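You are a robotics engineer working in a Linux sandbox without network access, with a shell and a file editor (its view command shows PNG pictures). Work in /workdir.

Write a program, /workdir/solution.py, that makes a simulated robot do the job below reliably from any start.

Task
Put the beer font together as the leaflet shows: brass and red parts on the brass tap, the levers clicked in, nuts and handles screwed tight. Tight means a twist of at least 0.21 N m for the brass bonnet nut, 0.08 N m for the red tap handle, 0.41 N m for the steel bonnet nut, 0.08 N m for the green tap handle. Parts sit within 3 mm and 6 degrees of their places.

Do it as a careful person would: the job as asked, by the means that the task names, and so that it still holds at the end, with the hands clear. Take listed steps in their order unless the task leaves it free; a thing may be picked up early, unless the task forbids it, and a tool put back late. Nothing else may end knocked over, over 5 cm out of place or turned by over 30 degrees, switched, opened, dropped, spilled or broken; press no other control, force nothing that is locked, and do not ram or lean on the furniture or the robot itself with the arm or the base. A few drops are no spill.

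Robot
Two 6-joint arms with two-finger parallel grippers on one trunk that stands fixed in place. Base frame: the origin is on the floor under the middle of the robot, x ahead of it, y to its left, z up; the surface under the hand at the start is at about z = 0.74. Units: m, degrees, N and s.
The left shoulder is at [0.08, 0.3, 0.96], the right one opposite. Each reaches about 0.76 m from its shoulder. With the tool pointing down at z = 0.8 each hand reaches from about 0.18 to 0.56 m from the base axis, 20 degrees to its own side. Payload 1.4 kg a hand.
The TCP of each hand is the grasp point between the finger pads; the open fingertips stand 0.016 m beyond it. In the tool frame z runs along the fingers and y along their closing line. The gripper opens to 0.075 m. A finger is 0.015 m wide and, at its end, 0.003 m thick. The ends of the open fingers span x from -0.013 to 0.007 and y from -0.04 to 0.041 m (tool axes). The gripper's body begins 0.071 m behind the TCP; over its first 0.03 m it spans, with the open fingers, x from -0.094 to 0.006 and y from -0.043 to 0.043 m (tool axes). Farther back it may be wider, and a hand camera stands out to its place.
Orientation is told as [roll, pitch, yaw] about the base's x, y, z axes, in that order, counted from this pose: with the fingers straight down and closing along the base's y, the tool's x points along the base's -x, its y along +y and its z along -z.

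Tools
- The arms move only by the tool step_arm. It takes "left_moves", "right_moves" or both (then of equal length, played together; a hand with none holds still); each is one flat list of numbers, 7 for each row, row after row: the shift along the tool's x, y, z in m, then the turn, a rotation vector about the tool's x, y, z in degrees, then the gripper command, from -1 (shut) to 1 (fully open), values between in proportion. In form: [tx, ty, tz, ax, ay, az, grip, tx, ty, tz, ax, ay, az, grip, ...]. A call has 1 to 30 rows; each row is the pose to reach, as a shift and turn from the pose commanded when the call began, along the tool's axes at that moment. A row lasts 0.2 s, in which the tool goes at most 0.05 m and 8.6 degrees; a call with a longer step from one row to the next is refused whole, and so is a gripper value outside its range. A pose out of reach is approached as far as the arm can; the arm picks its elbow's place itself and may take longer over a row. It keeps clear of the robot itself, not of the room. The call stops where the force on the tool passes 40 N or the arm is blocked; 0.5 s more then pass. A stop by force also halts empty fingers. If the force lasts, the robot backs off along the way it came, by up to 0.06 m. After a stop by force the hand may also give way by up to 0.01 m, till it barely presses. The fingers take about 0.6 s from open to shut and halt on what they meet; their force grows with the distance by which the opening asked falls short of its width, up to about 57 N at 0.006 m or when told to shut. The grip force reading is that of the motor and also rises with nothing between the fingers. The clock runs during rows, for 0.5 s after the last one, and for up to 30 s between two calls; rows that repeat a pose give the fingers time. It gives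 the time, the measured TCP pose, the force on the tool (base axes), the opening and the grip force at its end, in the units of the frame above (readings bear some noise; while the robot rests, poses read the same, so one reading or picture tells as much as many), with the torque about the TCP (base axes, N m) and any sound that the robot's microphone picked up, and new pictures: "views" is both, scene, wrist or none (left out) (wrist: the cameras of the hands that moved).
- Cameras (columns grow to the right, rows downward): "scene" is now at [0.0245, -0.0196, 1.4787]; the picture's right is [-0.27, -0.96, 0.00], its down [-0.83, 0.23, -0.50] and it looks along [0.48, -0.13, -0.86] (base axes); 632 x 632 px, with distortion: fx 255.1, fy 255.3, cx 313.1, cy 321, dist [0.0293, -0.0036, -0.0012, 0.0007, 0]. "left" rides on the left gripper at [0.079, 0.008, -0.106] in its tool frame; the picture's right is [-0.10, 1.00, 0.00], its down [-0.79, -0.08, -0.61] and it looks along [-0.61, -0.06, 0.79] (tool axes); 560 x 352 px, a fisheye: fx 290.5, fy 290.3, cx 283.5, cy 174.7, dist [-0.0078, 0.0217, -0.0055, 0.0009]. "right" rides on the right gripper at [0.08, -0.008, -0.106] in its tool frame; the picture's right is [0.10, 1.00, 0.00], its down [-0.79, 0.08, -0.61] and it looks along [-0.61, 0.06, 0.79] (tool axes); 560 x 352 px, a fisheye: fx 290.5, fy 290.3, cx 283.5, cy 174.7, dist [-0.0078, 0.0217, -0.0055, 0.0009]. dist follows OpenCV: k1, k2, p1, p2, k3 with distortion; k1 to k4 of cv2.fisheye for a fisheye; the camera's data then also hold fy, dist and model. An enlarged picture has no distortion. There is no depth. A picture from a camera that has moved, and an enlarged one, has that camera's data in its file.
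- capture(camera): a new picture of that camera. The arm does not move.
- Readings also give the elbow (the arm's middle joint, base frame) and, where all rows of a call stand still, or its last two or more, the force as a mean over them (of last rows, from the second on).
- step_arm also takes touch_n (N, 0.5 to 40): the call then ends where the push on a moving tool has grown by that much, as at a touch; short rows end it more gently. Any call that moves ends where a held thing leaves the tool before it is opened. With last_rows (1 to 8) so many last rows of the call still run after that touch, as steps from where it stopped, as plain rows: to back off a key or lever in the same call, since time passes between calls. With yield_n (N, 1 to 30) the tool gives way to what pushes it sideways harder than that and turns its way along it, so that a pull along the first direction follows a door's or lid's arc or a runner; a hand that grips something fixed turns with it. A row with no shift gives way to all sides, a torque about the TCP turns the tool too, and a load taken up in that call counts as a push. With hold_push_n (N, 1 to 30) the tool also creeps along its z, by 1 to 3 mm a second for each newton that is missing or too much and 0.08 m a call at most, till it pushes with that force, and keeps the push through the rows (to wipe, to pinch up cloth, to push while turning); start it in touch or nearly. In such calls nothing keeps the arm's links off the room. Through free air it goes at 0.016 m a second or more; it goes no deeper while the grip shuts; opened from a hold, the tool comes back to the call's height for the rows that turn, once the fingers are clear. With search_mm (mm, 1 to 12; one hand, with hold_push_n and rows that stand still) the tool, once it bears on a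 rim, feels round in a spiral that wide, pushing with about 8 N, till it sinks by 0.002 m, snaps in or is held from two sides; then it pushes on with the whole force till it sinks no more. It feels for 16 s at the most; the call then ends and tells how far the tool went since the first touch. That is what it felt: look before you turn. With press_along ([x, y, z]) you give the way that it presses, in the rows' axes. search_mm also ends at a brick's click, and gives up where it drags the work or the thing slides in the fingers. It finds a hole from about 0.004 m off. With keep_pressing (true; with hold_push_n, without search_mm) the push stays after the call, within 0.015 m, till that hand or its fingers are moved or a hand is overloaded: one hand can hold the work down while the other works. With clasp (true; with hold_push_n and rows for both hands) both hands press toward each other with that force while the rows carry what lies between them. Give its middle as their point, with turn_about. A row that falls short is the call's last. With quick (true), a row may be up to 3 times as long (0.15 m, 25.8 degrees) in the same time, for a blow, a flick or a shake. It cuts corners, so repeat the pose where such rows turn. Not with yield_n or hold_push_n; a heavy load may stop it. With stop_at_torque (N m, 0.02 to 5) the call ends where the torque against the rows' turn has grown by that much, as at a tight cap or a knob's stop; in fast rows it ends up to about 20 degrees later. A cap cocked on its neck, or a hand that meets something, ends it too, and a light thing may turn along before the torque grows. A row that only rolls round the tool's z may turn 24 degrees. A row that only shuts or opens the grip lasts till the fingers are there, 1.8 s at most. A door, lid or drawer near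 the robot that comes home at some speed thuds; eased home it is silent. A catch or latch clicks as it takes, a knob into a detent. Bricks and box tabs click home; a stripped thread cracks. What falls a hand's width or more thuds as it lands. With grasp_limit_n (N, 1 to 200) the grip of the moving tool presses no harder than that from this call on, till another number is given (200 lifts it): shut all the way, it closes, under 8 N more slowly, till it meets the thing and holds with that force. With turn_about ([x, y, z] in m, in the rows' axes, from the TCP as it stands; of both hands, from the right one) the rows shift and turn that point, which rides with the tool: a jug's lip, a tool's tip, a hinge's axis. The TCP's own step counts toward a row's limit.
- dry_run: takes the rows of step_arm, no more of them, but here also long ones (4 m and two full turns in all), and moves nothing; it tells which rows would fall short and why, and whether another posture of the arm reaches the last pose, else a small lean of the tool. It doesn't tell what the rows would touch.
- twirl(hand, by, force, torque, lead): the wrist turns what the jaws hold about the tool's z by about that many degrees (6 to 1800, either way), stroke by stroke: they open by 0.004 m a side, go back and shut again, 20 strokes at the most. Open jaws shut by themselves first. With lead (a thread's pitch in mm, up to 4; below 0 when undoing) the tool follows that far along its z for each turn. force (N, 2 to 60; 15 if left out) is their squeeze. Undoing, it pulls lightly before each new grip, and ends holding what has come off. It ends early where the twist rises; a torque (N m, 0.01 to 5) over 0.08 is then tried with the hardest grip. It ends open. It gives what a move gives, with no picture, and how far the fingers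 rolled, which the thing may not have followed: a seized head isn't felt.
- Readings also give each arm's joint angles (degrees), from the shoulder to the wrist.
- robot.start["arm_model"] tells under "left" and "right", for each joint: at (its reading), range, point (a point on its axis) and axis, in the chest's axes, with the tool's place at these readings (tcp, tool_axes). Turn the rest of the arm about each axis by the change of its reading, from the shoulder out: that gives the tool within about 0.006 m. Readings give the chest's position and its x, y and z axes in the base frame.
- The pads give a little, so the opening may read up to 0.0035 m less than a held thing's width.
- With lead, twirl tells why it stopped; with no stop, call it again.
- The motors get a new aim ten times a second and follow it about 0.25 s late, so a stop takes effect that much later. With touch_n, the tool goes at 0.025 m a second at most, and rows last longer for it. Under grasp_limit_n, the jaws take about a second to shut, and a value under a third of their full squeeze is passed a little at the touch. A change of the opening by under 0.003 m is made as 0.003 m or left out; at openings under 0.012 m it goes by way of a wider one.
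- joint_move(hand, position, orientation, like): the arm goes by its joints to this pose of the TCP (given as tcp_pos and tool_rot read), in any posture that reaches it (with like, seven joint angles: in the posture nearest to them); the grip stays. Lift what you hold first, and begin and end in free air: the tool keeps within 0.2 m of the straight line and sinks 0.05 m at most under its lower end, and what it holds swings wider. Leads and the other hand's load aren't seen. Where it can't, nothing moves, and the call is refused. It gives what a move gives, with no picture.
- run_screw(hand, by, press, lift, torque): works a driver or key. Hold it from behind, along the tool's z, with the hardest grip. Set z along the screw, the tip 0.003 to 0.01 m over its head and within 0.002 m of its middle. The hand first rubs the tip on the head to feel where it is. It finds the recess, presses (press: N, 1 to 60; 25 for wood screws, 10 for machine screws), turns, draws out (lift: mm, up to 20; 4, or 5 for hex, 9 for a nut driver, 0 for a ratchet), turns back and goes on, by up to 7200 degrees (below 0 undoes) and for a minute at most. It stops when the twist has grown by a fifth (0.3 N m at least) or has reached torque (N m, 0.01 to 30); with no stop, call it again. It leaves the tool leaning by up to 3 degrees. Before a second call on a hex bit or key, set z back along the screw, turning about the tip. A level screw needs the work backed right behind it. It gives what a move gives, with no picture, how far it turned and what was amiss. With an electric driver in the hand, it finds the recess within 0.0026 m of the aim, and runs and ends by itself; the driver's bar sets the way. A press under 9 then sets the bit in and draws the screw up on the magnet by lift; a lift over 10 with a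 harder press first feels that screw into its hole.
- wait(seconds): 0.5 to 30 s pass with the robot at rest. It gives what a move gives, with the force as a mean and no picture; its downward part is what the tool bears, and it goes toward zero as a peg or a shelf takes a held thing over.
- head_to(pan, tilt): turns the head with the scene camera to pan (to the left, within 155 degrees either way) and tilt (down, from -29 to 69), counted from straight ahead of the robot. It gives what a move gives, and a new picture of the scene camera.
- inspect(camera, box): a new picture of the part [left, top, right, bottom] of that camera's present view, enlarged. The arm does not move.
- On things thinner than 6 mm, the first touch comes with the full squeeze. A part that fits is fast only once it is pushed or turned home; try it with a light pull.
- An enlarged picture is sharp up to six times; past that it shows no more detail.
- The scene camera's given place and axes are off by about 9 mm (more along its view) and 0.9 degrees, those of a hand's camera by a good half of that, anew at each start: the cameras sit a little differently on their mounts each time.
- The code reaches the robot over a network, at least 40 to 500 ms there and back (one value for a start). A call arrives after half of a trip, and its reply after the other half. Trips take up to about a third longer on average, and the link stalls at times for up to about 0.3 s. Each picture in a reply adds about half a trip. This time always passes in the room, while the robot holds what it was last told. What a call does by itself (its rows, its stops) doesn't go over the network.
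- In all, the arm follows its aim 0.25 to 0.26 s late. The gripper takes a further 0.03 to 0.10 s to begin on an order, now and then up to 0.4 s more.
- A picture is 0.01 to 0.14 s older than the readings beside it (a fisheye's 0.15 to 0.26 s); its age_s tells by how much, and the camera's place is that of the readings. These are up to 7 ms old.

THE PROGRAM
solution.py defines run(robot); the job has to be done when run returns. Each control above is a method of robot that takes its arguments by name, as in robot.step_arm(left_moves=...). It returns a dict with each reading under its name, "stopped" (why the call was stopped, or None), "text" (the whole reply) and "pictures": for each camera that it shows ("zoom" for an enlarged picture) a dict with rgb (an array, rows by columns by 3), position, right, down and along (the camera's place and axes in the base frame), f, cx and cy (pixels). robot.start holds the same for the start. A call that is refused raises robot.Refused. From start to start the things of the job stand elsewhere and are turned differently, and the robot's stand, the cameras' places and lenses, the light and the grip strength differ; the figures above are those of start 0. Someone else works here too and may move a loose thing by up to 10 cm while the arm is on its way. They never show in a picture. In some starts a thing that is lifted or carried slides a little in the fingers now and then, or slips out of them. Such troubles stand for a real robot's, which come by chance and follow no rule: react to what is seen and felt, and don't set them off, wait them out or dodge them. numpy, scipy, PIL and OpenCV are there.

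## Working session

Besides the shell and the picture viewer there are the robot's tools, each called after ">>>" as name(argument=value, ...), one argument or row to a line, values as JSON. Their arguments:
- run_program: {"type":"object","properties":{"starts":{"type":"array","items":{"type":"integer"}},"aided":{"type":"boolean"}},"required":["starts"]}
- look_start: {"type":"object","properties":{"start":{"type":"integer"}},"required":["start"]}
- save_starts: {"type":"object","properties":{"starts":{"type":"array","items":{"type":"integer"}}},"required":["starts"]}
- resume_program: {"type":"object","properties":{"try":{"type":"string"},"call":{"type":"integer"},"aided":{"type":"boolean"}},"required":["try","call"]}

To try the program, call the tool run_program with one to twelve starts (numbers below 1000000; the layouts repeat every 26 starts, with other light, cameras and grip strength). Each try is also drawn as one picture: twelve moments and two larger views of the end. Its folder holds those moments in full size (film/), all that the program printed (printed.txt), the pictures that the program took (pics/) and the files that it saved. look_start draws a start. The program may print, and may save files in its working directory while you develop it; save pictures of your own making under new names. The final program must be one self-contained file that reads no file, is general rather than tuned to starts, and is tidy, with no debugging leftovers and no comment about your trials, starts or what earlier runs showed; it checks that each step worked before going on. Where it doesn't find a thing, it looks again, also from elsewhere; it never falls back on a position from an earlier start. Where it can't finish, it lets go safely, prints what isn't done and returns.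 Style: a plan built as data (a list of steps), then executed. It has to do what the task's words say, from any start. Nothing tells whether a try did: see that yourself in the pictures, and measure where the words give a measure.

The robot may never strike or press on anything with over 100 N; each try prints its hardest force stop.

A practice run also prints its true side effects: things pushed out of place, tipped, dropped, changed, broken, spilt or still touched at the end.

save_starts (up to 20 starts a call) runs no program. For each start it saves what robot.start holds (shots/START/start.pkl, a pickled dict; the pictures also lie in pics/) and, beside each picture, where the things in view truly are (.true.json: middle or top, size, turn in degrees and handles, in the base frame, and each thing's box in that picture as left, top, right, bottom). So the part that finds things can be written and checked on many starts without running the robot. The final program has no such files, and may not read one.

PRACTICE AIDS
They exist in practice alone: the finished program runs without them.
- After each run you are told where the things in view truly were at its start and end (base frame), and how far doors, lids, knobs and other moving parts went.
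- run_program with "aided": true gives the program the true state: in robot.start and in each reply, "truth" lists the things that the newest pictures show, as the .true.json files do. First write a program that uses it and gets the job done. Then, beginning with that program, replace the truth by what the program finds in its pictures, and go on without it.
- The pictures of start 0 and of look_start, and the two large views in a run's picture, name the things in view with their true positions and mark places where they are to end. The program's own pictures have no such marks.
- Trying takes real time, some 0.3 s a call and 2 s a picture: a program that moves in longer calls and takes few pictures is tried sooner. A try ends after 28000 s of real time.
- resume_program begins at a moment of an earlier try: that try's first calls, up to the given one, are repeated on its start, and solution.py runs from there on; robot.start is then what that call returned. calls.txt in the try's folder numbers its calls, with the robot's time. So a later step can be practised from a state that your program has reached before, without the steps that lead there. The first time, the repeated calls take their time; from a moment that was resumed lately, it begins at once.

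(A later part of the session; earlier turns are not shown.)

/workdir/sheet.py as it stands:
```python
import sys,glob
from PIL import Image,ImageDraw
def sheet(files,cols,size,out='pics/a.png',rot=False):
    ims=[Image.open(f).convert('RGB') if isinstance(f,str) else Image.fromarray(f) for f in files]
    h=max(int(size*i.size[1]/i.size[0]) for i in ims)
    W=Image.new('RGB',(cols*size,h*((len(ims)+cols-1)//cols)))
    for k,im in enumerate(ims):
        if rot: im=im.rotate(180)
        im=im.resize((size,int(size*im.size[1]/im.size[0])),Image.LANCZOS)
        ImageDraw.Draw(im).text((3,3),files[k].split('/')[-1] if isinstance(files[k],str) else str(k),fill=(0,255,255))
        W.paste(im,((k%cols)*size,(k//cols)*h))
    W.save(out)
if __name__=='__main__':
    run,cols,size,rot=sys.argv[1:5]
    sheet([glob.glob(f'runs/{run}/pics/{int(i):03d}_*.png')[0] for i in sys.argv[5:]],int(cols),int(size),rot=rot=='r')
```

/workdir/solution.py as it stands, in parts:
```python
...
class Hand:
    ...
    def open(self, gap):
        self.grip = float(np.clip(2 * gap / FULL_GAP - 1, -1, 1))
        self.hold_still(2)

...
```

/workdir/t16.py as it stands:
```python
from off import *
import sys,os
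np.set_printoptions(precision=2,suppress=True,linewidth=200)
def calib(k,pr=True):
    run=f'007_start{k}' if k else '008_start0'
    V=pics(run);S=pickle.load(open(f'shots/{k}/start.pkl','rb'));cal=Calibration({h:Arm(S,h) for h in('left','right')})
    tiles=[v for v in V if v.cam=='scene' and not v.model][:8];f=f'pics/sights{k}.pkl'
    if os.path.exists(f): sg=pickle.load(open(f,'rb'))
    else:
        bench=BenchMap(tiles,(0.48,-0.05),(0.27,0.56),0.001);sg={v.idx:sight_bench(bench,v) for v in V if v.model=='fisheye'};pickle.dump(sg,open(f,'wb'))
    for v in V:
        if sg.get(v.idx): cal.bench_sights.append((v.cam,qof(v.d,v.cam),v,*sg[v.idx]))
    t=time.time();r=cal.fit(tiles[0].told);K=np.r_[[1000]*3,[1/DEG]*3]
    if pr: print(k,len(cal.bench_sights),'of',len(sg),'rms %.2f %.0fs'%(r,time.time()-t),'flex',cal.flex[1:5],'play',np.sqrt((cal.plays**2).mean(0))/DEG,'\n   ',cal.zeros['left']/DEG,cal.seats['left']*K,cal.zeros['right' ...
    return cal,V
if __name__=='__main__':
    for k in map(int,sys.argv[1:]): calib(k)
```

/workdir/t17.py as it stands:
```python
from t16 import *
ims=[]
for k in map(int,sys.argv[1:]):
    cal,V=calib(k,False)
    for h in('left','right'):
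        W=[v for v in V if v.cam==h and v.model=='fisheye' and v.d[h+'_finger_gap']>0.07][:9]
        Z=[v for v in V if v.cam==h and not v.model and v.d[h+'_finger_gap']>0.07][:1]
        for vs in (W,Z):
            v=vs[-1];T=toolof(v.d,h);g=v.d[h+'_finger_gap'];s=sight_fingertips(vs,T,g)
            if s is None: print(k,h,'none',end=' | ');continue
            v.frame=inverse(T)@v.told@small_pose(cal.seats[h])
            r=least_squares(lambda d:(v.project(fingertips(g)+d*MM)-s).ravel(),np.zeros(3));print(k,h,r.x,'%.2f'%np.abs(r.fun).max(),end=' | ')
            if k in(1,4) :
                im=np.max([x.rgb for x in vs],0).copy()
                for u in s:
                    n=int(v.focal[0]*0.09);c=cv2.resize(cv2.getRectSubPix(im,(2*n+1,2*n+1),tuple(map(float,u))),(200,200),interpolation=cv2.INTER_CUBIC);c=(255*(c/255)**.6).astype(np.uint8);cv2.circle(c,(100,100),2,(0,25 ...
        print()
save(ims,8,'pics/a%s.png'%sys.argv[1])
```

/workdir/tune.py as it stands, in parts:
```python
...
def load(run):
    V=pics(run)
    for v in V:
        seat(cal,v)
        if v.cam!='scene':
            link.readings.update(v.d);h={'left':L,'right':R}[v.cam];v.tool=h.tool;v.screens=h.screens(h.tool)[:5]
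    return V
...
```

View /workdir/pics/a.png

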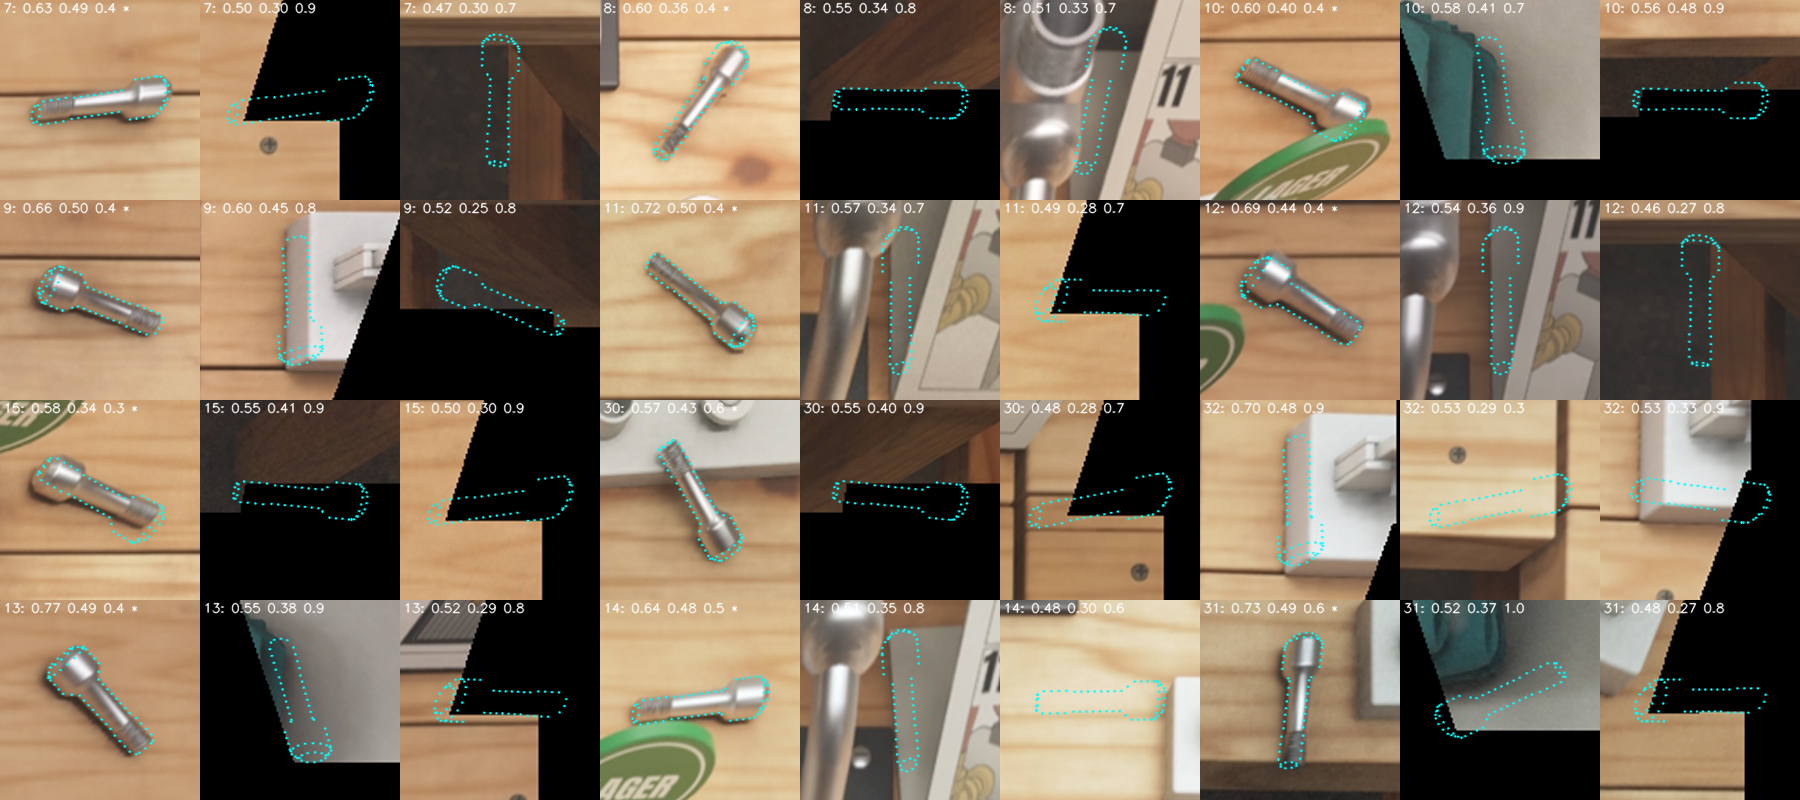

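```bash
cd /workdir && sed -i 's/for vs in (W,Z):/for vs in (W,):/; s/if k in(1,4) :/if 0:/; s/^save(ims.*//' t17.py; export OMP_NUM_THREADS=1 OPENBLAS_NUM_THREADS=1; (python3 t17.py 0 1 2 3 >o1.txt &  python3 t17.py 4 5 6 >o2.txt; wait); cat o1.txt o2.txt
```

```text
0 left [-1.47  0.46 -1.29] 0.02 | 
0 right [ 0.29 -0.39 -2.21] 0.45 | 
1 left [-0.85  1.1  -1.15] 0.48 | 
1 right [-0.46  0.03 -1.88] 0.68 | 
2 left [-0.3  -0.51 -1.67] 0.34 | 
2 right [ 0.11  0.78 -3.01] 0.33 | 
3 left [-0.26  0.49 -0.58] 0.59 | 
3 right [-0.52 -0.1  -1.88] 0.56 | 
4 left [-0.47  0.27 -1.03] 0.17 | 
4 right [-0.85  0.47 -1.82] 0.40 | 
5 left [-0.86  0.53 -2.98] 0.03 | 
5 right [ 0.26  0.1  -2.13] 0.85 | 
6 left [-1.61  0.51  0.01] 0.55 | 
6 right [-1.27  0.52 -1.82] 0.35 | 
```

```bash
cd /workdir && for r in 014 019 025; do echo "== $r"; awk '/^def main/{p=1} p' runs/${r}_start0/solution.py; done; tail -n 12 runs/019_start0/printed.txt | cut -c1-200; python3 - <<'E'
import pickle,glob,re,collections
C=collections.Counter()
for f in glob.glob('/workdir/runs/0[12]*_start0/log.pkl'):
    for d in pickle.load(open(f,'rb')):
        for l in d['text'].split('\n'):
            if not l.startswith(('left_','right_','clock','chest','head pan','left joints','right joints','picture','zoom')): C[re.sub(r'[-\d.]+','#',l)[:200]]+=1
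        if d['stopped']: C['STOP '+re.sub(r'[-\d.]+','#',d['stopped'])[:150]]+=1
for k,v in C.most_common(22): print(v,k)
E
```

```text
== 014
def main(robot):
    link,L,R=rig(robot);S=bench0();h=R
    N=pose([0.485,-0.143,0.98])
    h.squeeze(40);show(h,'grip',N[:3,3]);T=h.tool
    for f in (3,6,9,12,16,20,24):
        r=h.follow([T]*4,push=[0,0,-f,0,0,0]);show(h,f'push {f}',N[:3,3]);tell(link,'steel tap lever')
        q=h.arm.solve(h.read);print('     dq',(q-h.arm.solve(h.aim))/DEG,'tau',np.round(h.arm.jacobian(q[None])[0].T@np.r_[h.reading('contact_force'),h.reading('wrist_torque')],2).tolist())
    h.follow([T]);show(h,'relax',N[:3,3]);tell(link,'steel tap lever')
    h.follow([T]*3,push=[0,0,3,0,0,0]);show(h,'pull',N[:3,3]);tell(link,'steel tap lever')
    h.follow([T]);h.open(0.03);h.move(h.tool@pose([0,0,-0.03]));tell(link,'steel tap lever')
== 019
def main(robot):
    link,L,R=rig(robot);h=R
    c=apply(h.tool,[0.0098,0,0.0176]);T=shifted(h.tool,UP*0.002);print(c*1000,heading(T))
    h.squeeze(30)
    for k in range(12):
        way=arc(T,c,-35-heading(T),6);r=h.follow(way,stop_at_torque=0.2);print(len(LOG),'turned %.0f tw %.2f'%(heading(h.tool),twist(h,c)),tt(link,'steel bonnet nut'),r['stopped'] or '',sound(r))
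        if r['stopped']: break
        h.open(0.044);way=arc(way[-1],c,100);h.follow(way);T=way[-1];h.squeeze(30)
    T=turned(T,c,about(2,(heading(h.tool)-heading(T))*DEG))
    h.open(0.044);way=arc(T,c,40-heading(T));h.follow(way);T=way[-1];h.squeeze(60);print(len(LOG),'regrip',h.reading('gripper_force'))
    for k in range(1,16):
        r=h.follow([T]*3,push=[0,0,0,0,0,0]) if k==1 else None
        g=arc(T,c,-3*k)[-1];r=h.follow([g]*3);print(len(LOG),'cmd %d hand %.1f tw %.2f'%(-3*k,heading(h.tool)-heading(T),twist(h,c)),h.reading('contact_force'),tt(link,'steel bonnet nut')[22:],r['stopped'] or '',sound(r))
        if r['stopped']: break
== 025
def main(robot):
    link,L,R=rig(robot);h=R;held=grip_of(13,95,(0,0,7));h.open(0.032);h.reset_aim()
    T=shifted(h.tool,UP*0.003);c=apply(T@held,[0,0,0]);print(c*1000,heading(T));h.follow([T]);h.squeeze(25);drift=np.zeros(3)
    for k in range(30):
        way=arc(T,c,-80,6);way=shifted(way,np.linspace(0,1,len(way)+1)[1:,None]*drift);r=h.follow(way,stop_at_torque=0.12);F=h.reading('contact_force')
        print(len(LOG),'%.0f tw %.2f'%(heading(h.tool),twist(h,c)),F,drift*1000,tt(link,'green tap handle')[15:],(r['stopped'] or '')[:60],sound(r))
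        if r['stopped']: break
        J=h.arm.jacobian(h.q[None])[0];drift+=0.8*(J@(J.T@np.r_[F,0,0,0]/STIFFNESS))[:3]*(np.linalg.norm(F)>3)
        h.open(0.032);T=shifted(T,-UP*0.0003);h.follow(np.r_[way[-2::-1],[T]]);h.squeeze(25)
    h.open(0.032);h.reset_aim();goto(h,arc(T,c,-15)[-1],[]);T=arc(T,c,-15)[-1];h.squeeze(60);print(len(LOG),'regrip',h.reading('gripper_force'))
    for k in range(1,20):
        g=shifted(arc(T,c,-3*k)[-1],drift*k*3/80);r=h.follow([g]*3);print(len(LOG),'cmd %d hand %.1f tw %.2f'%(-3*k,heading(h.tool)-heading(T),twist(h,c)),h.reading('contact_force'),tt(link,'green tap handle')[23:33],r['stopped'] or '',sound(r))
        if r['stopped']: break
18 cmd -12 hand -10.0 tw 0.33 [-0.1 -0.5  1.2]  yaw -17.0 tilt 0 z [0.968, 0.986]  
19 cmd -15 hand -12.4 tw 0.42 [ 0.1 -0.5  1.6]  yaw -19.0 tilt 0 z [0.968, 0.986]  
20 cmd -18 hand -15.3 tw 0.45 [ 0.7 -1.5 -0.1]  yaw -21.0 tilt 0 z [0.968, 0.986]  
21 cmd -21 hand -17.8 tw 0.52 [ 1.  -1.2  1.1]  yaw -23.0 tilt 0 z [0.968, 0.986]  
22 cmd -24 hand -20.4 tw 0.64 [-0.4 -1.7 -0.4]  yaw -25.0 tilt 0 z [0.968, 0.986]  
23 cmd -27 hand -23.1 tw 0.69 [ 0.  -1.7  0.4]  yaw -27.0 tilt 0 z [0.968, 0.986]  
24 cmd -30 hand -25.8 tw 0.82 [ 1.5 -1.2  2.3]  yaw -29.0 tilt 0 z [0.968, 0.986]  
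25 cmd -33 hand -28.3 tw 0.88 [ 0.3 -1.6  0.1]  yaw -31.0 tilt 0 z [0.968, 0.986]  
26 cmd -36 hand -30.8 tw 0.95 [ 0.  -1.9 -0.3]  yaw -33.0 tilt 0 z [0.968, 0.986]  
27 cmd -39 hand -33.6 tw 0.84 [ 2.6 -0.4  4. ]  yaw -34.0 tilt 0 z [0.968, 0.986]  
28 cmd -42 hand -35.9 tw 1.09 [ 1.  -2.1  0.3]  yaw -36.0 tilt 0 z [0.968, 0.986]  
29 cmd -45 hand -39.9 tw 0.91 [-0.5 -1.6  1.2]  yaw -37.0 tilt 0 z [0.968, 0.986]  
359 stops so far: #, the hardest at # N
66 # times; it has an f, cx and cy of its own
11 taken
9 every row is in reach
6 the right forearm leant on something, up to # N
2 stopped in row # (right hand): the torque grew by the amount asked; the commanded pose is now the measured one
2 STOP stopped in row # (right hand): the torque grew by the amount asked; the commanded pose is now the measured one
2 stops so far: #
2 stopped in row # (right hand): the arm was blocked; the commanded pose is now the measured one
2 STOP stopped in row # (right hand): the arm was blocked; the commanded pose is now the measured one
2 right hand would fall short: row # (row #: the arm would meet the robot's body; short by # m and # degrees; no clear posture reaches the last pose from here; it does with the tool turned by [#, #, #] 
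1 heard: snap
1 stopped in row # (right hand): the arm was blocked (hand on something outside); the commanded pose is now the measured one
1 STOP stopped in row # (right hand): the arm was blocked (hand on something outside); the commanded pose is now the measured one
1 stopped in row # (right hand): the force on the tool passed its limit at # N (the readings are from after the stop); the commanded pose is now the measured one
1 STOP stopped in row # (right hand): the force on the tool passed its limit at # N (the readings are from after the stop); the commanded pose is now the mea
1 stopped in row # (right hand): the force on the tool changed by as much as was asked; the commanded pose now lies on the row's line, as far along as the tool got
1 STOP stopped in row # (right hand): the force on the tool changed by as much as was asked; the commanded pose now lies on the row's line, as far along as t
1 stopped in row # (right hand): the arm was blocked (forearm on something outside); the commanded pose is now the measured one
1 STOP stopped in row # (right hand): the arm was blocked (forearm on something outside); the commanded pose is now the measured one
```

```bash
cd /workdir; ls; wc -l src/*.py dev.py off.py; cat mk.sh; cat src/a_core.py
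```

```text
cal0.pkl
cal0.py
cal008.pkl
cal1.py
cal1_1.pkl
cal1_2.pkl
cal1_3.pkl
cal1_4.pkl
cal1_5.pkl
cal1_6.pkl
cal2.py
cals
dev.py
devlib.py
e1.py
e2.py
e3.py
e4.py
e5.py
e6.py
e7.py
e8.py
geo.py
kin.py
mk.sh
o1.txt
o2.txt
off.py
ortho.py
pics
runs
sheet.py
shots
solution.py
src
start0
t1.py
t10.py
t11.py
t12.py
t13.py
t14.py
t15.py
t16.py
t17.py
t2.py
t3.py
t4.py
t5.py
t6.py
t7.py
t8.py
t9.py
truecam.py
tune.py
  252 src/a_core.py
  159 src/b_calib.py
  294 src/c_motion.py
  235 src/d_vision.py
   44 src/e_models.py
  167 src/f_scene.py
  124 dev.py
   64 off.py
 1339 total
#!/bin/bash
cat src/[a-x]_*.py dev.py $1 > solution.py
"""Assemble a two-tap beer font with two arms.

The robot maps the bench with its head camera, calibrates both arms against that map, and then works
through PLAN. Lengths are in metres and angles in radians unless a name says otherwise. A pose is a
4 x 4 matrix in the base frame.
"""
import itertools
from dataclasses import dataclass, field

import cv2
import numpy as np
from scipy import ndimage
from scipy.optimize import least_squares
from scipy.spatial import ConvexHull
from scipy.spatial.distance import cdist
from scipy.spatial.transform import Rotation

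MM = 0.001
DEG = np.pi / 180
TABLE = 0.74
UP = np.array([0.0, 0.0, 1.0])
TOOL_DOWN = np.diag([-1.0, 1.0, -1.0])
FULL_GAP = 0.075


class Trouble(Exception):
    """A step did not work out."""


# ---------------------------------------------------------------------------------------------- geometry

def unit(v):
    v = np.asarray(v, float)
    return v / np.maximum(np.linalg.norm(v, axis=-1, keepdims=True), 1e-12)


def wrap(angle):
    return (angle + np.pi) % (2 * np.pi) - np.pi


def rotation(vector):
    return Rotation.from_rotvec(np.array(vector, float)).as_matrix()


def rotation_vector(matrix):
    return Rotation.from_matrix(matrix).as_rotvec()


def about(axis, angle):
    """Rotation matrices about the coordinate axis 0, 1 or 2, for any array of angles."""
    angle = np.asarray(angle, float)
    i, j = (axis + 1) % 3, (axis + 2) % 3
    out = np.zeros(angle.shape + (3, 3))
    out[..., axis, axis] = 1
    out[..., i, i] = out[..., j, j] = np.cos(angle)
    out[..., j, i] = np.sin(angle)
    out[..., i, j] = -np.sin(angle)
    return out


def pose(position=(0, 0, 0), axes=np.eye(3)):
    position, axes = np.asarray(position, float), np.asarray(axes, float)
    out = np.zeros(np.broadcast_shapes(position.shape[:-1], axes.shape[:-2]) + (4, 4))
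    out[..., :3, :3], out[..., :3, 3], out[..., 3, 3] = axes, position, 1
    return out


def small_pose(six):
    return pose(six[:3], rotation(six[3:]))


def inverse(frame):
    back = np.swapaxes(frame[..., :3, :3], -1, -2)
    return pose(-np.einsum('...ij,...j->...i', back, frame[..., :3, 3]), back)


def apply(frame, points):
    """Points (n x 3, or one) carried by one pose or by each of many."""
    points = np.asarray(points, float)
    if points.ndim == 1:
        return frame[..., :3, :3] @ points + frame[..., :3, 3]
    return points @ np.swapaxes(frame[..., :3, :3], -1, -2) + frame[..., None, :3, 3]


def shifted(frame, shift):
    return pose(frame[..., :3, 3] + shift, frame[..., :3, :3])


def turned(frame, centre, matrix):
    return pose(centre + np.einsum('...ij,...j->...i', matrix, frame[..., :3, 3] - centre), matrix @ frame[..., :3, :3])


def along(position, axis):
    """A pose whose z axis is the given one."""
    axis = unit(axis)
    side = unit(np.cross(UP if abs(axis[2]) < 0.7 else [1, 0, 0], axis))
    return pose(position, np.array([np.cross(side, axis), side, axis]).T)


def tool_axes(heading, lean):
    """The fingers lean from straight down toward the heading; they close along a level line."""
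    return about(2, heading) @ about(1, -np.asarray(lean)) @ TOOL_DOWN


def line(start, end, step=0.02, turn=6 * DEG):
    """Evenly spaced poses after start, up to end."""
    shift, spin = end[:3, 3] - start[:3, 3], rotation_vector(end[:3, :3] @ start[:3, :3].T)
    count = int(max(1, np.ceil(np.linalg.norm(shift) / step), np.ceil(np.linalg.norm(spin) / turn)))
    share = np.arange(1, count + 1)[:, None] / count
    return pose(start[:3, 3] + share * shift, rotation(share * spin) @ start[:3, :3])


class Arm:
    """Closed-form kinematics: a turning base, three parallel pitch joints and a two-joint wrist."""
    JOINTS = [0, 1, 3, 4, 5, 6]
    HOME = np.radians([0, 0, 90, 90, 90, 0])

    def __init__(self, start, side):
        model = start['arm_model'][side]
        at = np.radians(model['at'])[self.JOINTS]
        axes = unit(np.array(model['axis'])[self.JOINTS])
        points = np.array(model['point'])[self.JOINTS] + np.round(start['chest position'], 3)
        self.limits = np.radians(model['range'])[self.JOINTS]
        frame, home_points, home_axes = np.eye(4), [], []
        for point, axis, change in zip(points, axes, self.HOME - at):
            home_points.append(apply(frame, point))
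            home_axes.append(frame[:3, :3] @ axis)
            frame = frame @ turned(np.eye(4), point, rotation(axis * change))
        base, shoulder, elbow, knuckle, side_joint, roll_joint = home_points
        wrist = np.array([roll_joint[0], base[1], side_joint[2]])
        flat = np.array([1, 0, 1])
        self.signs = np.sign([home_axes[0][2], home_axes[4][0], home_axes[5][2]])
        self.base = base
        self.links = [(b - a) * flat for a, b in zip((base, shoulder, elbow, knuckle), (shoulder, elbow, knuckle, wrist))]
        self.reach = TOOL_DOWN.T @ ((apply(frame, np.array(model['tcp']) + np.round(start['chest position'], 3)) - wrist) * flat)

    def chain(self, q):
        """The poses of the four links, at shoulder, elbow, knuckle and wrist, and the pose of the tool."""
        d = np.asarray(q) - self.HOME
        yaw = about(2, self.signs[0] * d[..., 0])
        pitch, place, links = 0 * d[..., 0], self.base, []
        for k, link in enumerate(self.links):
            pitch = pitch + (d[..., k] if k else 0)
            axes = yaw @ about(1, pitch)
            place = place + axes @ link
            links.append(pose(place, axes))
        axes = axes @ about(0, self.signs[1] * d[..., 4]) @ about(2, self.signs[2] * d[..., 5]) @ TOOL_DOWN
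        return links, pose(place + axes @ self.reach, axes)

    def forward(self, q):
        return self.chain(q)[1]

    def levers(self, q):
        """The lever of the hand's weight about each joint."""
        links, tool = self.chain(q)
        weight = apply(tool, np.array([-0.03, 0, -0.13]))
        axes = [link[..., :3, 1] for link in links[:3]] + [self.signs[1] * links[3][..., :3, 0]]
        levers = [(np.cross(UP, weight - link[..., :3, 3]) * axis).sum(-1) for link, axis in zip(links, axes)]
        return np.stack([0 * levers[0], *levers, 0 * levers[0]], -1)

    def jacobian(self, q):
        """How the tool shifts and turns with each joint, for each of some postures."""
        here, there = self.forward(q)[:, None], self.forward(q[:, None] + 1e-5 * np.eye(6))
        spin = (there @ inverse(here))[..., [2, 0, 1], [1, 2, 0]]
        return np.swapaxes(np.concatenate([(there - here)[..., :3, 3], spin], -1), 1, 2) / 1e-5

    def solve(self, tool):
        """Joint angles for tool poses; NaN where the arm is too short."""
        wrist = apply(tool, -self.reach) - self.base
        yaw = np.arctan2(wrist[..., 1], wrist[..., 0])
        m = about(2, -yaw) @ tool[..., :3, :3] @ TOOL_DOWN
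        pitch = np.arctan2(m[..., 0, 2], m[..., 2, 2])
        side = np.arcsin(np.clip(-m[..., 1, 2], -1, 1))
        roll = np.arctan2(m[..., 1, 0], m[..., 1, 1])
        first, upper, fore, last = (link[2] + 1j * link[0] for link in self.links)
        span = wrist[..., 2] + 1j * np.hypot(wrist[..., 0], wrist[..., 1]) - first - last * np.exp(1j * pitch)
        cosine = (abs(span) ** 2 - abs(upper) ** 2 - abs(fore) ** 2) / (2 * abs(upper) * abs(fore))
        elbow = np.arccos(np.where(abs(cosine) <= 1, cosine, np.nan)) - np.angle(fore / upper)
        with np.errstate(invalid='ignore'):
            shoulder = np.angle(span / (upper + fore * np.exp(1j * elbow)))
        return self.HOME + np.stack([self.signs[0] * yaw, shoulder, elbow, pitch - shoulder - elbow,
                                     self.signs[1] * side, self.signs[2] * roll], -1)

    def slack(self, q):
        """The least angle left to a joint's limit or to a stretched elbow; negative where out of reach."""
        low = self.limits[:, 0].copy()
        low[2] = 22 * DEG
        return np.nan_to_num(np.minimum(q - low, self.limits[:, 1] - q).min(-1), nan=-1)


class View:
    """A picture with its lens and its camera's pose (x right, y down, z along the view)."""

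    def __init__(self, picture):
        self.rgb = np.ascontiguousarray(picture['rgb'])
        self.told = pose(picture['position'], Rotation.from_matrix(
            np.array([picture['right'], picture['down'], picture['along']]).T).as_matrix())
        self.frame = self.told
        self.focal = np.array([picture['f'], picture.get('fy', picture['f'])], float)
        self.centre = np.array([picture['cx'], picture['cy']], float)
        self.model = picture.get('model')
        self.dist = np.array(picture.get('dist', ()), float)
        self.fields, self.screens = {}, []

    @property
    def position(self):
        return self.frame[:3, 3]

    @property
    def size(self):
        return np.array(self.rgb.shape[1::-1])

    def project(self, points, frame=None):
        frame = self.frame if frame is None else frame
        local = (points - frame[:3, 3]) @ frame[:3, :3]
        flat = local[..., :2] / np.maximum(local[..., 2:], 1e-4)
        r2 = (flat ** 2).sum(-1, keepdims=True)
        if self.model == 'fisheye':
            angle = np.arctan(np.sqrt(r2 + 1e-12))
            flat = flat * angle * np.polyval(np.r_[self.dist[::-1], 1], angle ** 2) / np.sqrt(r2 + 1e-12)
        elif self.model:
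            k1, k2, p1, p2, k3 = self.dist
            x, y, r2 = flat[..., :1], flat[..., 1:], np.minimum(r2, 4)
            flat = flat * np.polyval([k3, k2, k1, 1], r2) + np.concatenate(
                [2 * p1 * x * y + p2 * (r2 + 2 * x * x), 2 * p2 * x * y + p1 * (r2 + 2 * y * y)], -1)
        return flat * self.focal + self.centre

    def rays(self, pixels):
        pixels = np.asarray(pixels, float)
        flat = (pixels - self.centre) / self.focal
        if self.model:
            undistort = cv2.fisheye.undistortPoints if self.model == 'fisheye' else cv2.undistortPoints
            flat = undistort(flat.reshape(-1, 1, 2), np.eye(3), self.dist).reshape(pixels.shape)
        return unit(np.concatenate([flat, np.ones_like(flat[..., :1])], -1) @ self.frame[:3, :3].T)

    def on_level(self, pixels, height):
        return at_height(self.position, self.rays(pixels), height)

    def inside(self, pixels, margin=0):
        return ((pixels >= margin) & (pixels <= self.size - 1 - margin)).all(-1)


def at_height(origin, rays, height):
    return origin + rays * (height - origin[2]) / rays[..., 2:]


def sample(image, pixels):
    """Bilinear samples of an image at an array of pixel places."""
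    flat = np.clip(pixels, -1e4, 1e4).reshape(-1, 2).astype(np.float32)
    padded = np.resize(flat, (-(-len(flat) // 1024), 1024, 2))
    out = cv2.remap(image, padded, None, cv2.INTER_LINEAR, borderMode=cv2.BORDER_REPLICATE)
    return out.reshape((-1,) + image.shape[2:])[:len(flat)].reshape(pixels.shape[:-1] + image.shape[2:])
```

```bash
cd /workdir; cat src/b_calib.py
```

```text
# ---------------------------------------------------------------------------------------------- calibration

CAMERA_SLACK = np.array([3 * MM, 3 * MM, 5 * MM, 0.3 * DEG, 0.3 * DEG, 0.3 * DEG])
HEAD_SLACK = 1.8 * CAMERA_SLACK
JOINT_SLACK = 3 * DEG
FLEX = np.array([0, 0.005, 0.02, 0.13, 0.12, 0])
FLEX_SLACK = np.array([1e-6, 0.01, 0.025, 0.05, 0.05, 1e-6])
GEAR_PLAY = np.radians([0.1, 0.08, 0.06, 0.1, 0.25, 0.15])
FINGERTIP = np.array([6.0, 1.2, 16.0]) * MM


class BenchMap(View):
    """The head camera's pictures laid flat on the bench, as if taken straight down: x grows upward, y to the left."""

    def __init__(self, views, middle, half, step):
        self.head, self.step, self.high = views[0].frame, step, np.add(middle[:2], half)
        rows, columns = 4 * (np.array(half) / step / 2).astype(int)
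        self.points = self.place(np.stack(np.meshgrid(np.arange(columns), np.arange(rows)), -1))
        total, weight = np.zeros((rows, columns, 3), np.float32), np.zeros((rows, columns, 1), np.float32)
        for view in views:
            pixels = cv2.resize(view.project(cv2.resize(self.points, None, fx=0.25, fy=0.25)).astype(np.float32), (columns, rows))
            share = np.clip(np.minimum(pixels, view.size - 1 - pixels).min(-1, keepdims=True), 0, 20) * (view.focal[0] / 1000) ** 4
            total += cv2.remap(cv2.GaussianBlur(view.rgb, (0, 0), 0.5 * step * view.focal[0]), pixels, None, cv2.INTER_LINEAR) * share
            weight += share
        self.seen = cv2.erode(np.float32(weight > 0), np.ones((9, 9), np.uint8))
        eye = self.head[:3, 3]
        cy, cx = (self.high - eye[:2]) / step
        super().__init__(dict(rgb=total / np.maximum(weight, 1e-9), position=eye, right=(0, -1, 0), down=(-1, 0, 0), along=(0, 0, -1),
                              f=(eye[2] - TABLE) / step, cx=cx, cy=cy))

    def place(self, pixels):
        flat = self.high - self.step * np.asarray(pixels)[..., ::-1]
        return np.concatenate([flat, np.full_like(flat[..., :1], TABLE)], -1)


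def grain(rgb):
    grey = np.log(rgb.astype(np.float32).mean(-1) + 10)
    return cv2.GaussianBlur(grey, (0, 0), 1.0) - cv2.GaussianBlur(grey, (0, 0), 6)


def looks_like_wood(rgb):
    red, green, blue = np.moveaxis(rgb.astype(np.float32) + 1, -1, 0)
    return (red > 45) & (red > 1.25 * blue) & (green > 0.45 * red) & (green < red)


def match_grain(bench, view, radius, frame):
    """Pixels of a hand camera's picture and the places on the bench map that show the same wood."""
    offset = bench.points - frame[:3, 3]
    near = (offset @ frame[:3, 2] > 0.03) & (np.linalg.norm(offset, axis=-1) < 0.5)
    pixels = np.full(near.shape + (2,), -10, np.float32)
    pixels[near] = view.project(bench.points[near], frame)
    flat = cv2.remap(view.rgb, pixels, None, cv2.INTER_LINEAR)
    half, pitch = (24, 16) if radius > 10 else (16, 14)
    clean = cv2.blur(looks_like_wood(flat).astype(np.float32), (2 * half + 9, 2 * half + 9)) > 0.96
    mine, theirs = grain(flat), cv2.copyMakeBorder(grain(bench.rgb), *[radius] * 4, cv2.BORDER_CONSTANT)
    seen, places = [], []
    for row, column in half + pitch * np.argwhere(clean[half:-half:pitch, half:-half:pitch]):
        score = cv2.matchTemplate(theirs[row - half:row + half + 2 * radius + 1, column - half:column + half + 2 * radius + 1],
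                                  mine[row - half:row + half + 1, column - half:column + half + 1], cv2.TM_CCOEFF_NORMED)
        _, best, _, (i, j) = cv2.minMaxLoc(score)
        if best > 0.55 and 0 < i < 2 * radius and 0 < j < 2 * radius:
            seen.append(pixels[row, column])
            places.append([column - radius + i + summit(score[j, i - 1:i + 2]), row - radius + j + summit(score[j - 1:j + 2, i])])
    return np.reshape(seen, (-1, 2)), bench.place(np.reshape(places, (-1, 2)))


def summit(three):
    """Where the parabola through three evenly spaced values peaks, counted from the middle one."""
    before, middle, after = np.moveaxis(three, -1, 0)
    return np.clip(0.5 * (before - after) / np.minimum(before + after - 2 * middle, -1e-9), -0.5, 0.5)


def sight_bench(bench, view):
    """Matches between a hand camera's picture and the bench map that agree on one camera pose, or None."""
    change, slack = np.zeros(6), np.array([0.02] * 3 + [0.08] * 3)
    for radius, scales in ((36, (12, 4)), (9, (1.5,)), (4, (0.7,))):
        seen, places = match_grain(bench, view, radius, view.frame @ small_pose(change))
        if len(seen) < 15:
            return None
        for scale in scales:
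            fit = least_squares(lambda x: np.r_[(view.project(places, view.frame @ small_pose(x)) - seen).ravel(), x / slack],
                                change, loss='cauchy', f_scale=scale, x_scale=slack)
            change = fit.x
    good = np.flatnonzero(np.linalg.norm(fit.fun[:-6].reshape(-1, 2), axis=1) < 1.0)
    if len(good) < max(30, 0.5 * len(seen)):
        return None
    good = good[np.linspace(0, len(good) - 1, min(len(good), 70)).astype(int)]
    return seen[good], unit(places[good] - bench.position) @ bench.head[:3, :3]


def fingertips(gap):
    return FINGERTIP * np.array([[1, 1, 1], [1, -1, 1]]) + np.array([[0, gap / 2, 0], [0, -gap / 2, 0]])


def sight_fingertips(views, tool, gap):
    """The pixels of both fingertips, from pictures that differ only in what lies behind them."""
    view = views[-1]
    light = cv2.GaussianBlur(np.max([v.rgb.astype(np.float32).mean(-1) for v in views], 0), (0, 0), 0.8)
    pixels = np.stack(np.meshgrid(*map(np.arange, view.size)), -1)
    found = []
    for tip in fingertips(gap):
        guess, root = view.project(apply(tool, [tip, tip - [0, 0, 0.02]]))
        way, scale = unit(guess - root), view.focal[0] / 0.14
        window = np.linalg.norm(pixels - guess, axis=-1) < 0.016 * scale
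        dark, bright = np.percentile(light[window], [4, 60])
        labels, count = ndimage.label(window & (light < (dark + bright) / 2))
        if not count or bright < 1.5 * dark:
            return None
        finger = pixels[labels == 1 + np.argmax(np.bincount(labels.ravel())[1:])]
        length = finger @ way
        end = finger[length > length.max() - 1.0 * MM * scale]
        if np.ptp(end @ [way[1], -way[0]]) > 4 * MM * scale:
            return None
        found.append(end.mean(0) + way * (length.max() - (end @ way).mean()))
    return np.array(found)


class Calibration:
    """What is wrong in the readings: the joints' zeros, their give under the hand's weight, and the seats of the cameras."""

    def __init__(self, arms):
        self.arms = arms
        self.head, self.flex = np.zeros(6), FLEX
        self.zeros = {side: np.zeros(6) for side in arms}
        self.seats = {side: np.zeros(6) for side in arms}
        self.bench_sights, self.finger_sights = [], []

    def error(self, side, q):
        """By how much the joints stand off their readings."""
        return self.zeros[side] + self.flex * self.arms[side].levers(q)

    def correction(self, side, q):
        """The pose that takes what rides on the hand from where it is read to where it is."""
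        arm = self.arms[side]
        return arm.forward(q + self.error(side, q)) @ inverse(arm.forward(q))

    def fit(self, head_told):
        """Adjust all to the sights so far; returns the root mean square miss in pixels."""
        sides = list(self.arms)
        slack = np.concatenate([HEAD_SLACK, FLEX_SLACK] + [np.r_[[JOINT_SLACK] * 6, CAMERA_SLACK]] * 2 + [GEAR_PLAY] * len(self.bench_sights))
        fixed = [(self.arms[side].levers(q), inverse(self.arms[side].forward(q)) @ view.told) for side, q, view, _, _ in self.bench_sights]

        def misses(x):
            self.head, flex, *rest = (x * slack).reshape(-1, 6)
            self.flex, self.zeros, self.seats = FLEX + flex, dict(zip(sides, rest[0:4:2])), dict(zip(sides, rest[1:4:2]))
            head, seats, out = head_told @ small_pose(self.head), {side: small_pose(self.seats[side]) for side in sides}, []
            for (side, q, view, seen, rays), (levers, mount), play in zip(self.bench_sights, fixed, rest[4:]):
                frame = self.arms[side].forward(q + self.zeros[side] + self.flex * levers + play) @ mount @ seats[side]
                out.append((view.project(at_height(head[:3, 3], rays @ head[:3, :3].T, TABLE), frame) - seen).ravel() / 0.6)
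            for side, view, tips, seen in self.finger_sights:
                out.append((view.project(tips, view.told @ seats[side]) - seen).ravel() / 1.0)
            return np.concatenate(out + [x])

        start = np.concatenate([self.head, self.flex - FLEX] + [np.r_[self.zeros[s], self.seats[s]] for s in sides] + [np.zeros(6 * len(self.bench_sights))])
        left = misses(least_squares(misses, start / slack, loss='soft_l1', f_scale=2, ftol=1e-4).x)
        self.plays = left[-len(slack):][36:].reshape(-1, 6) * GEAR_PLAY
        return 0.6 * np.sqrt(np.mean(left[:-len(slack)] ** 2))
```

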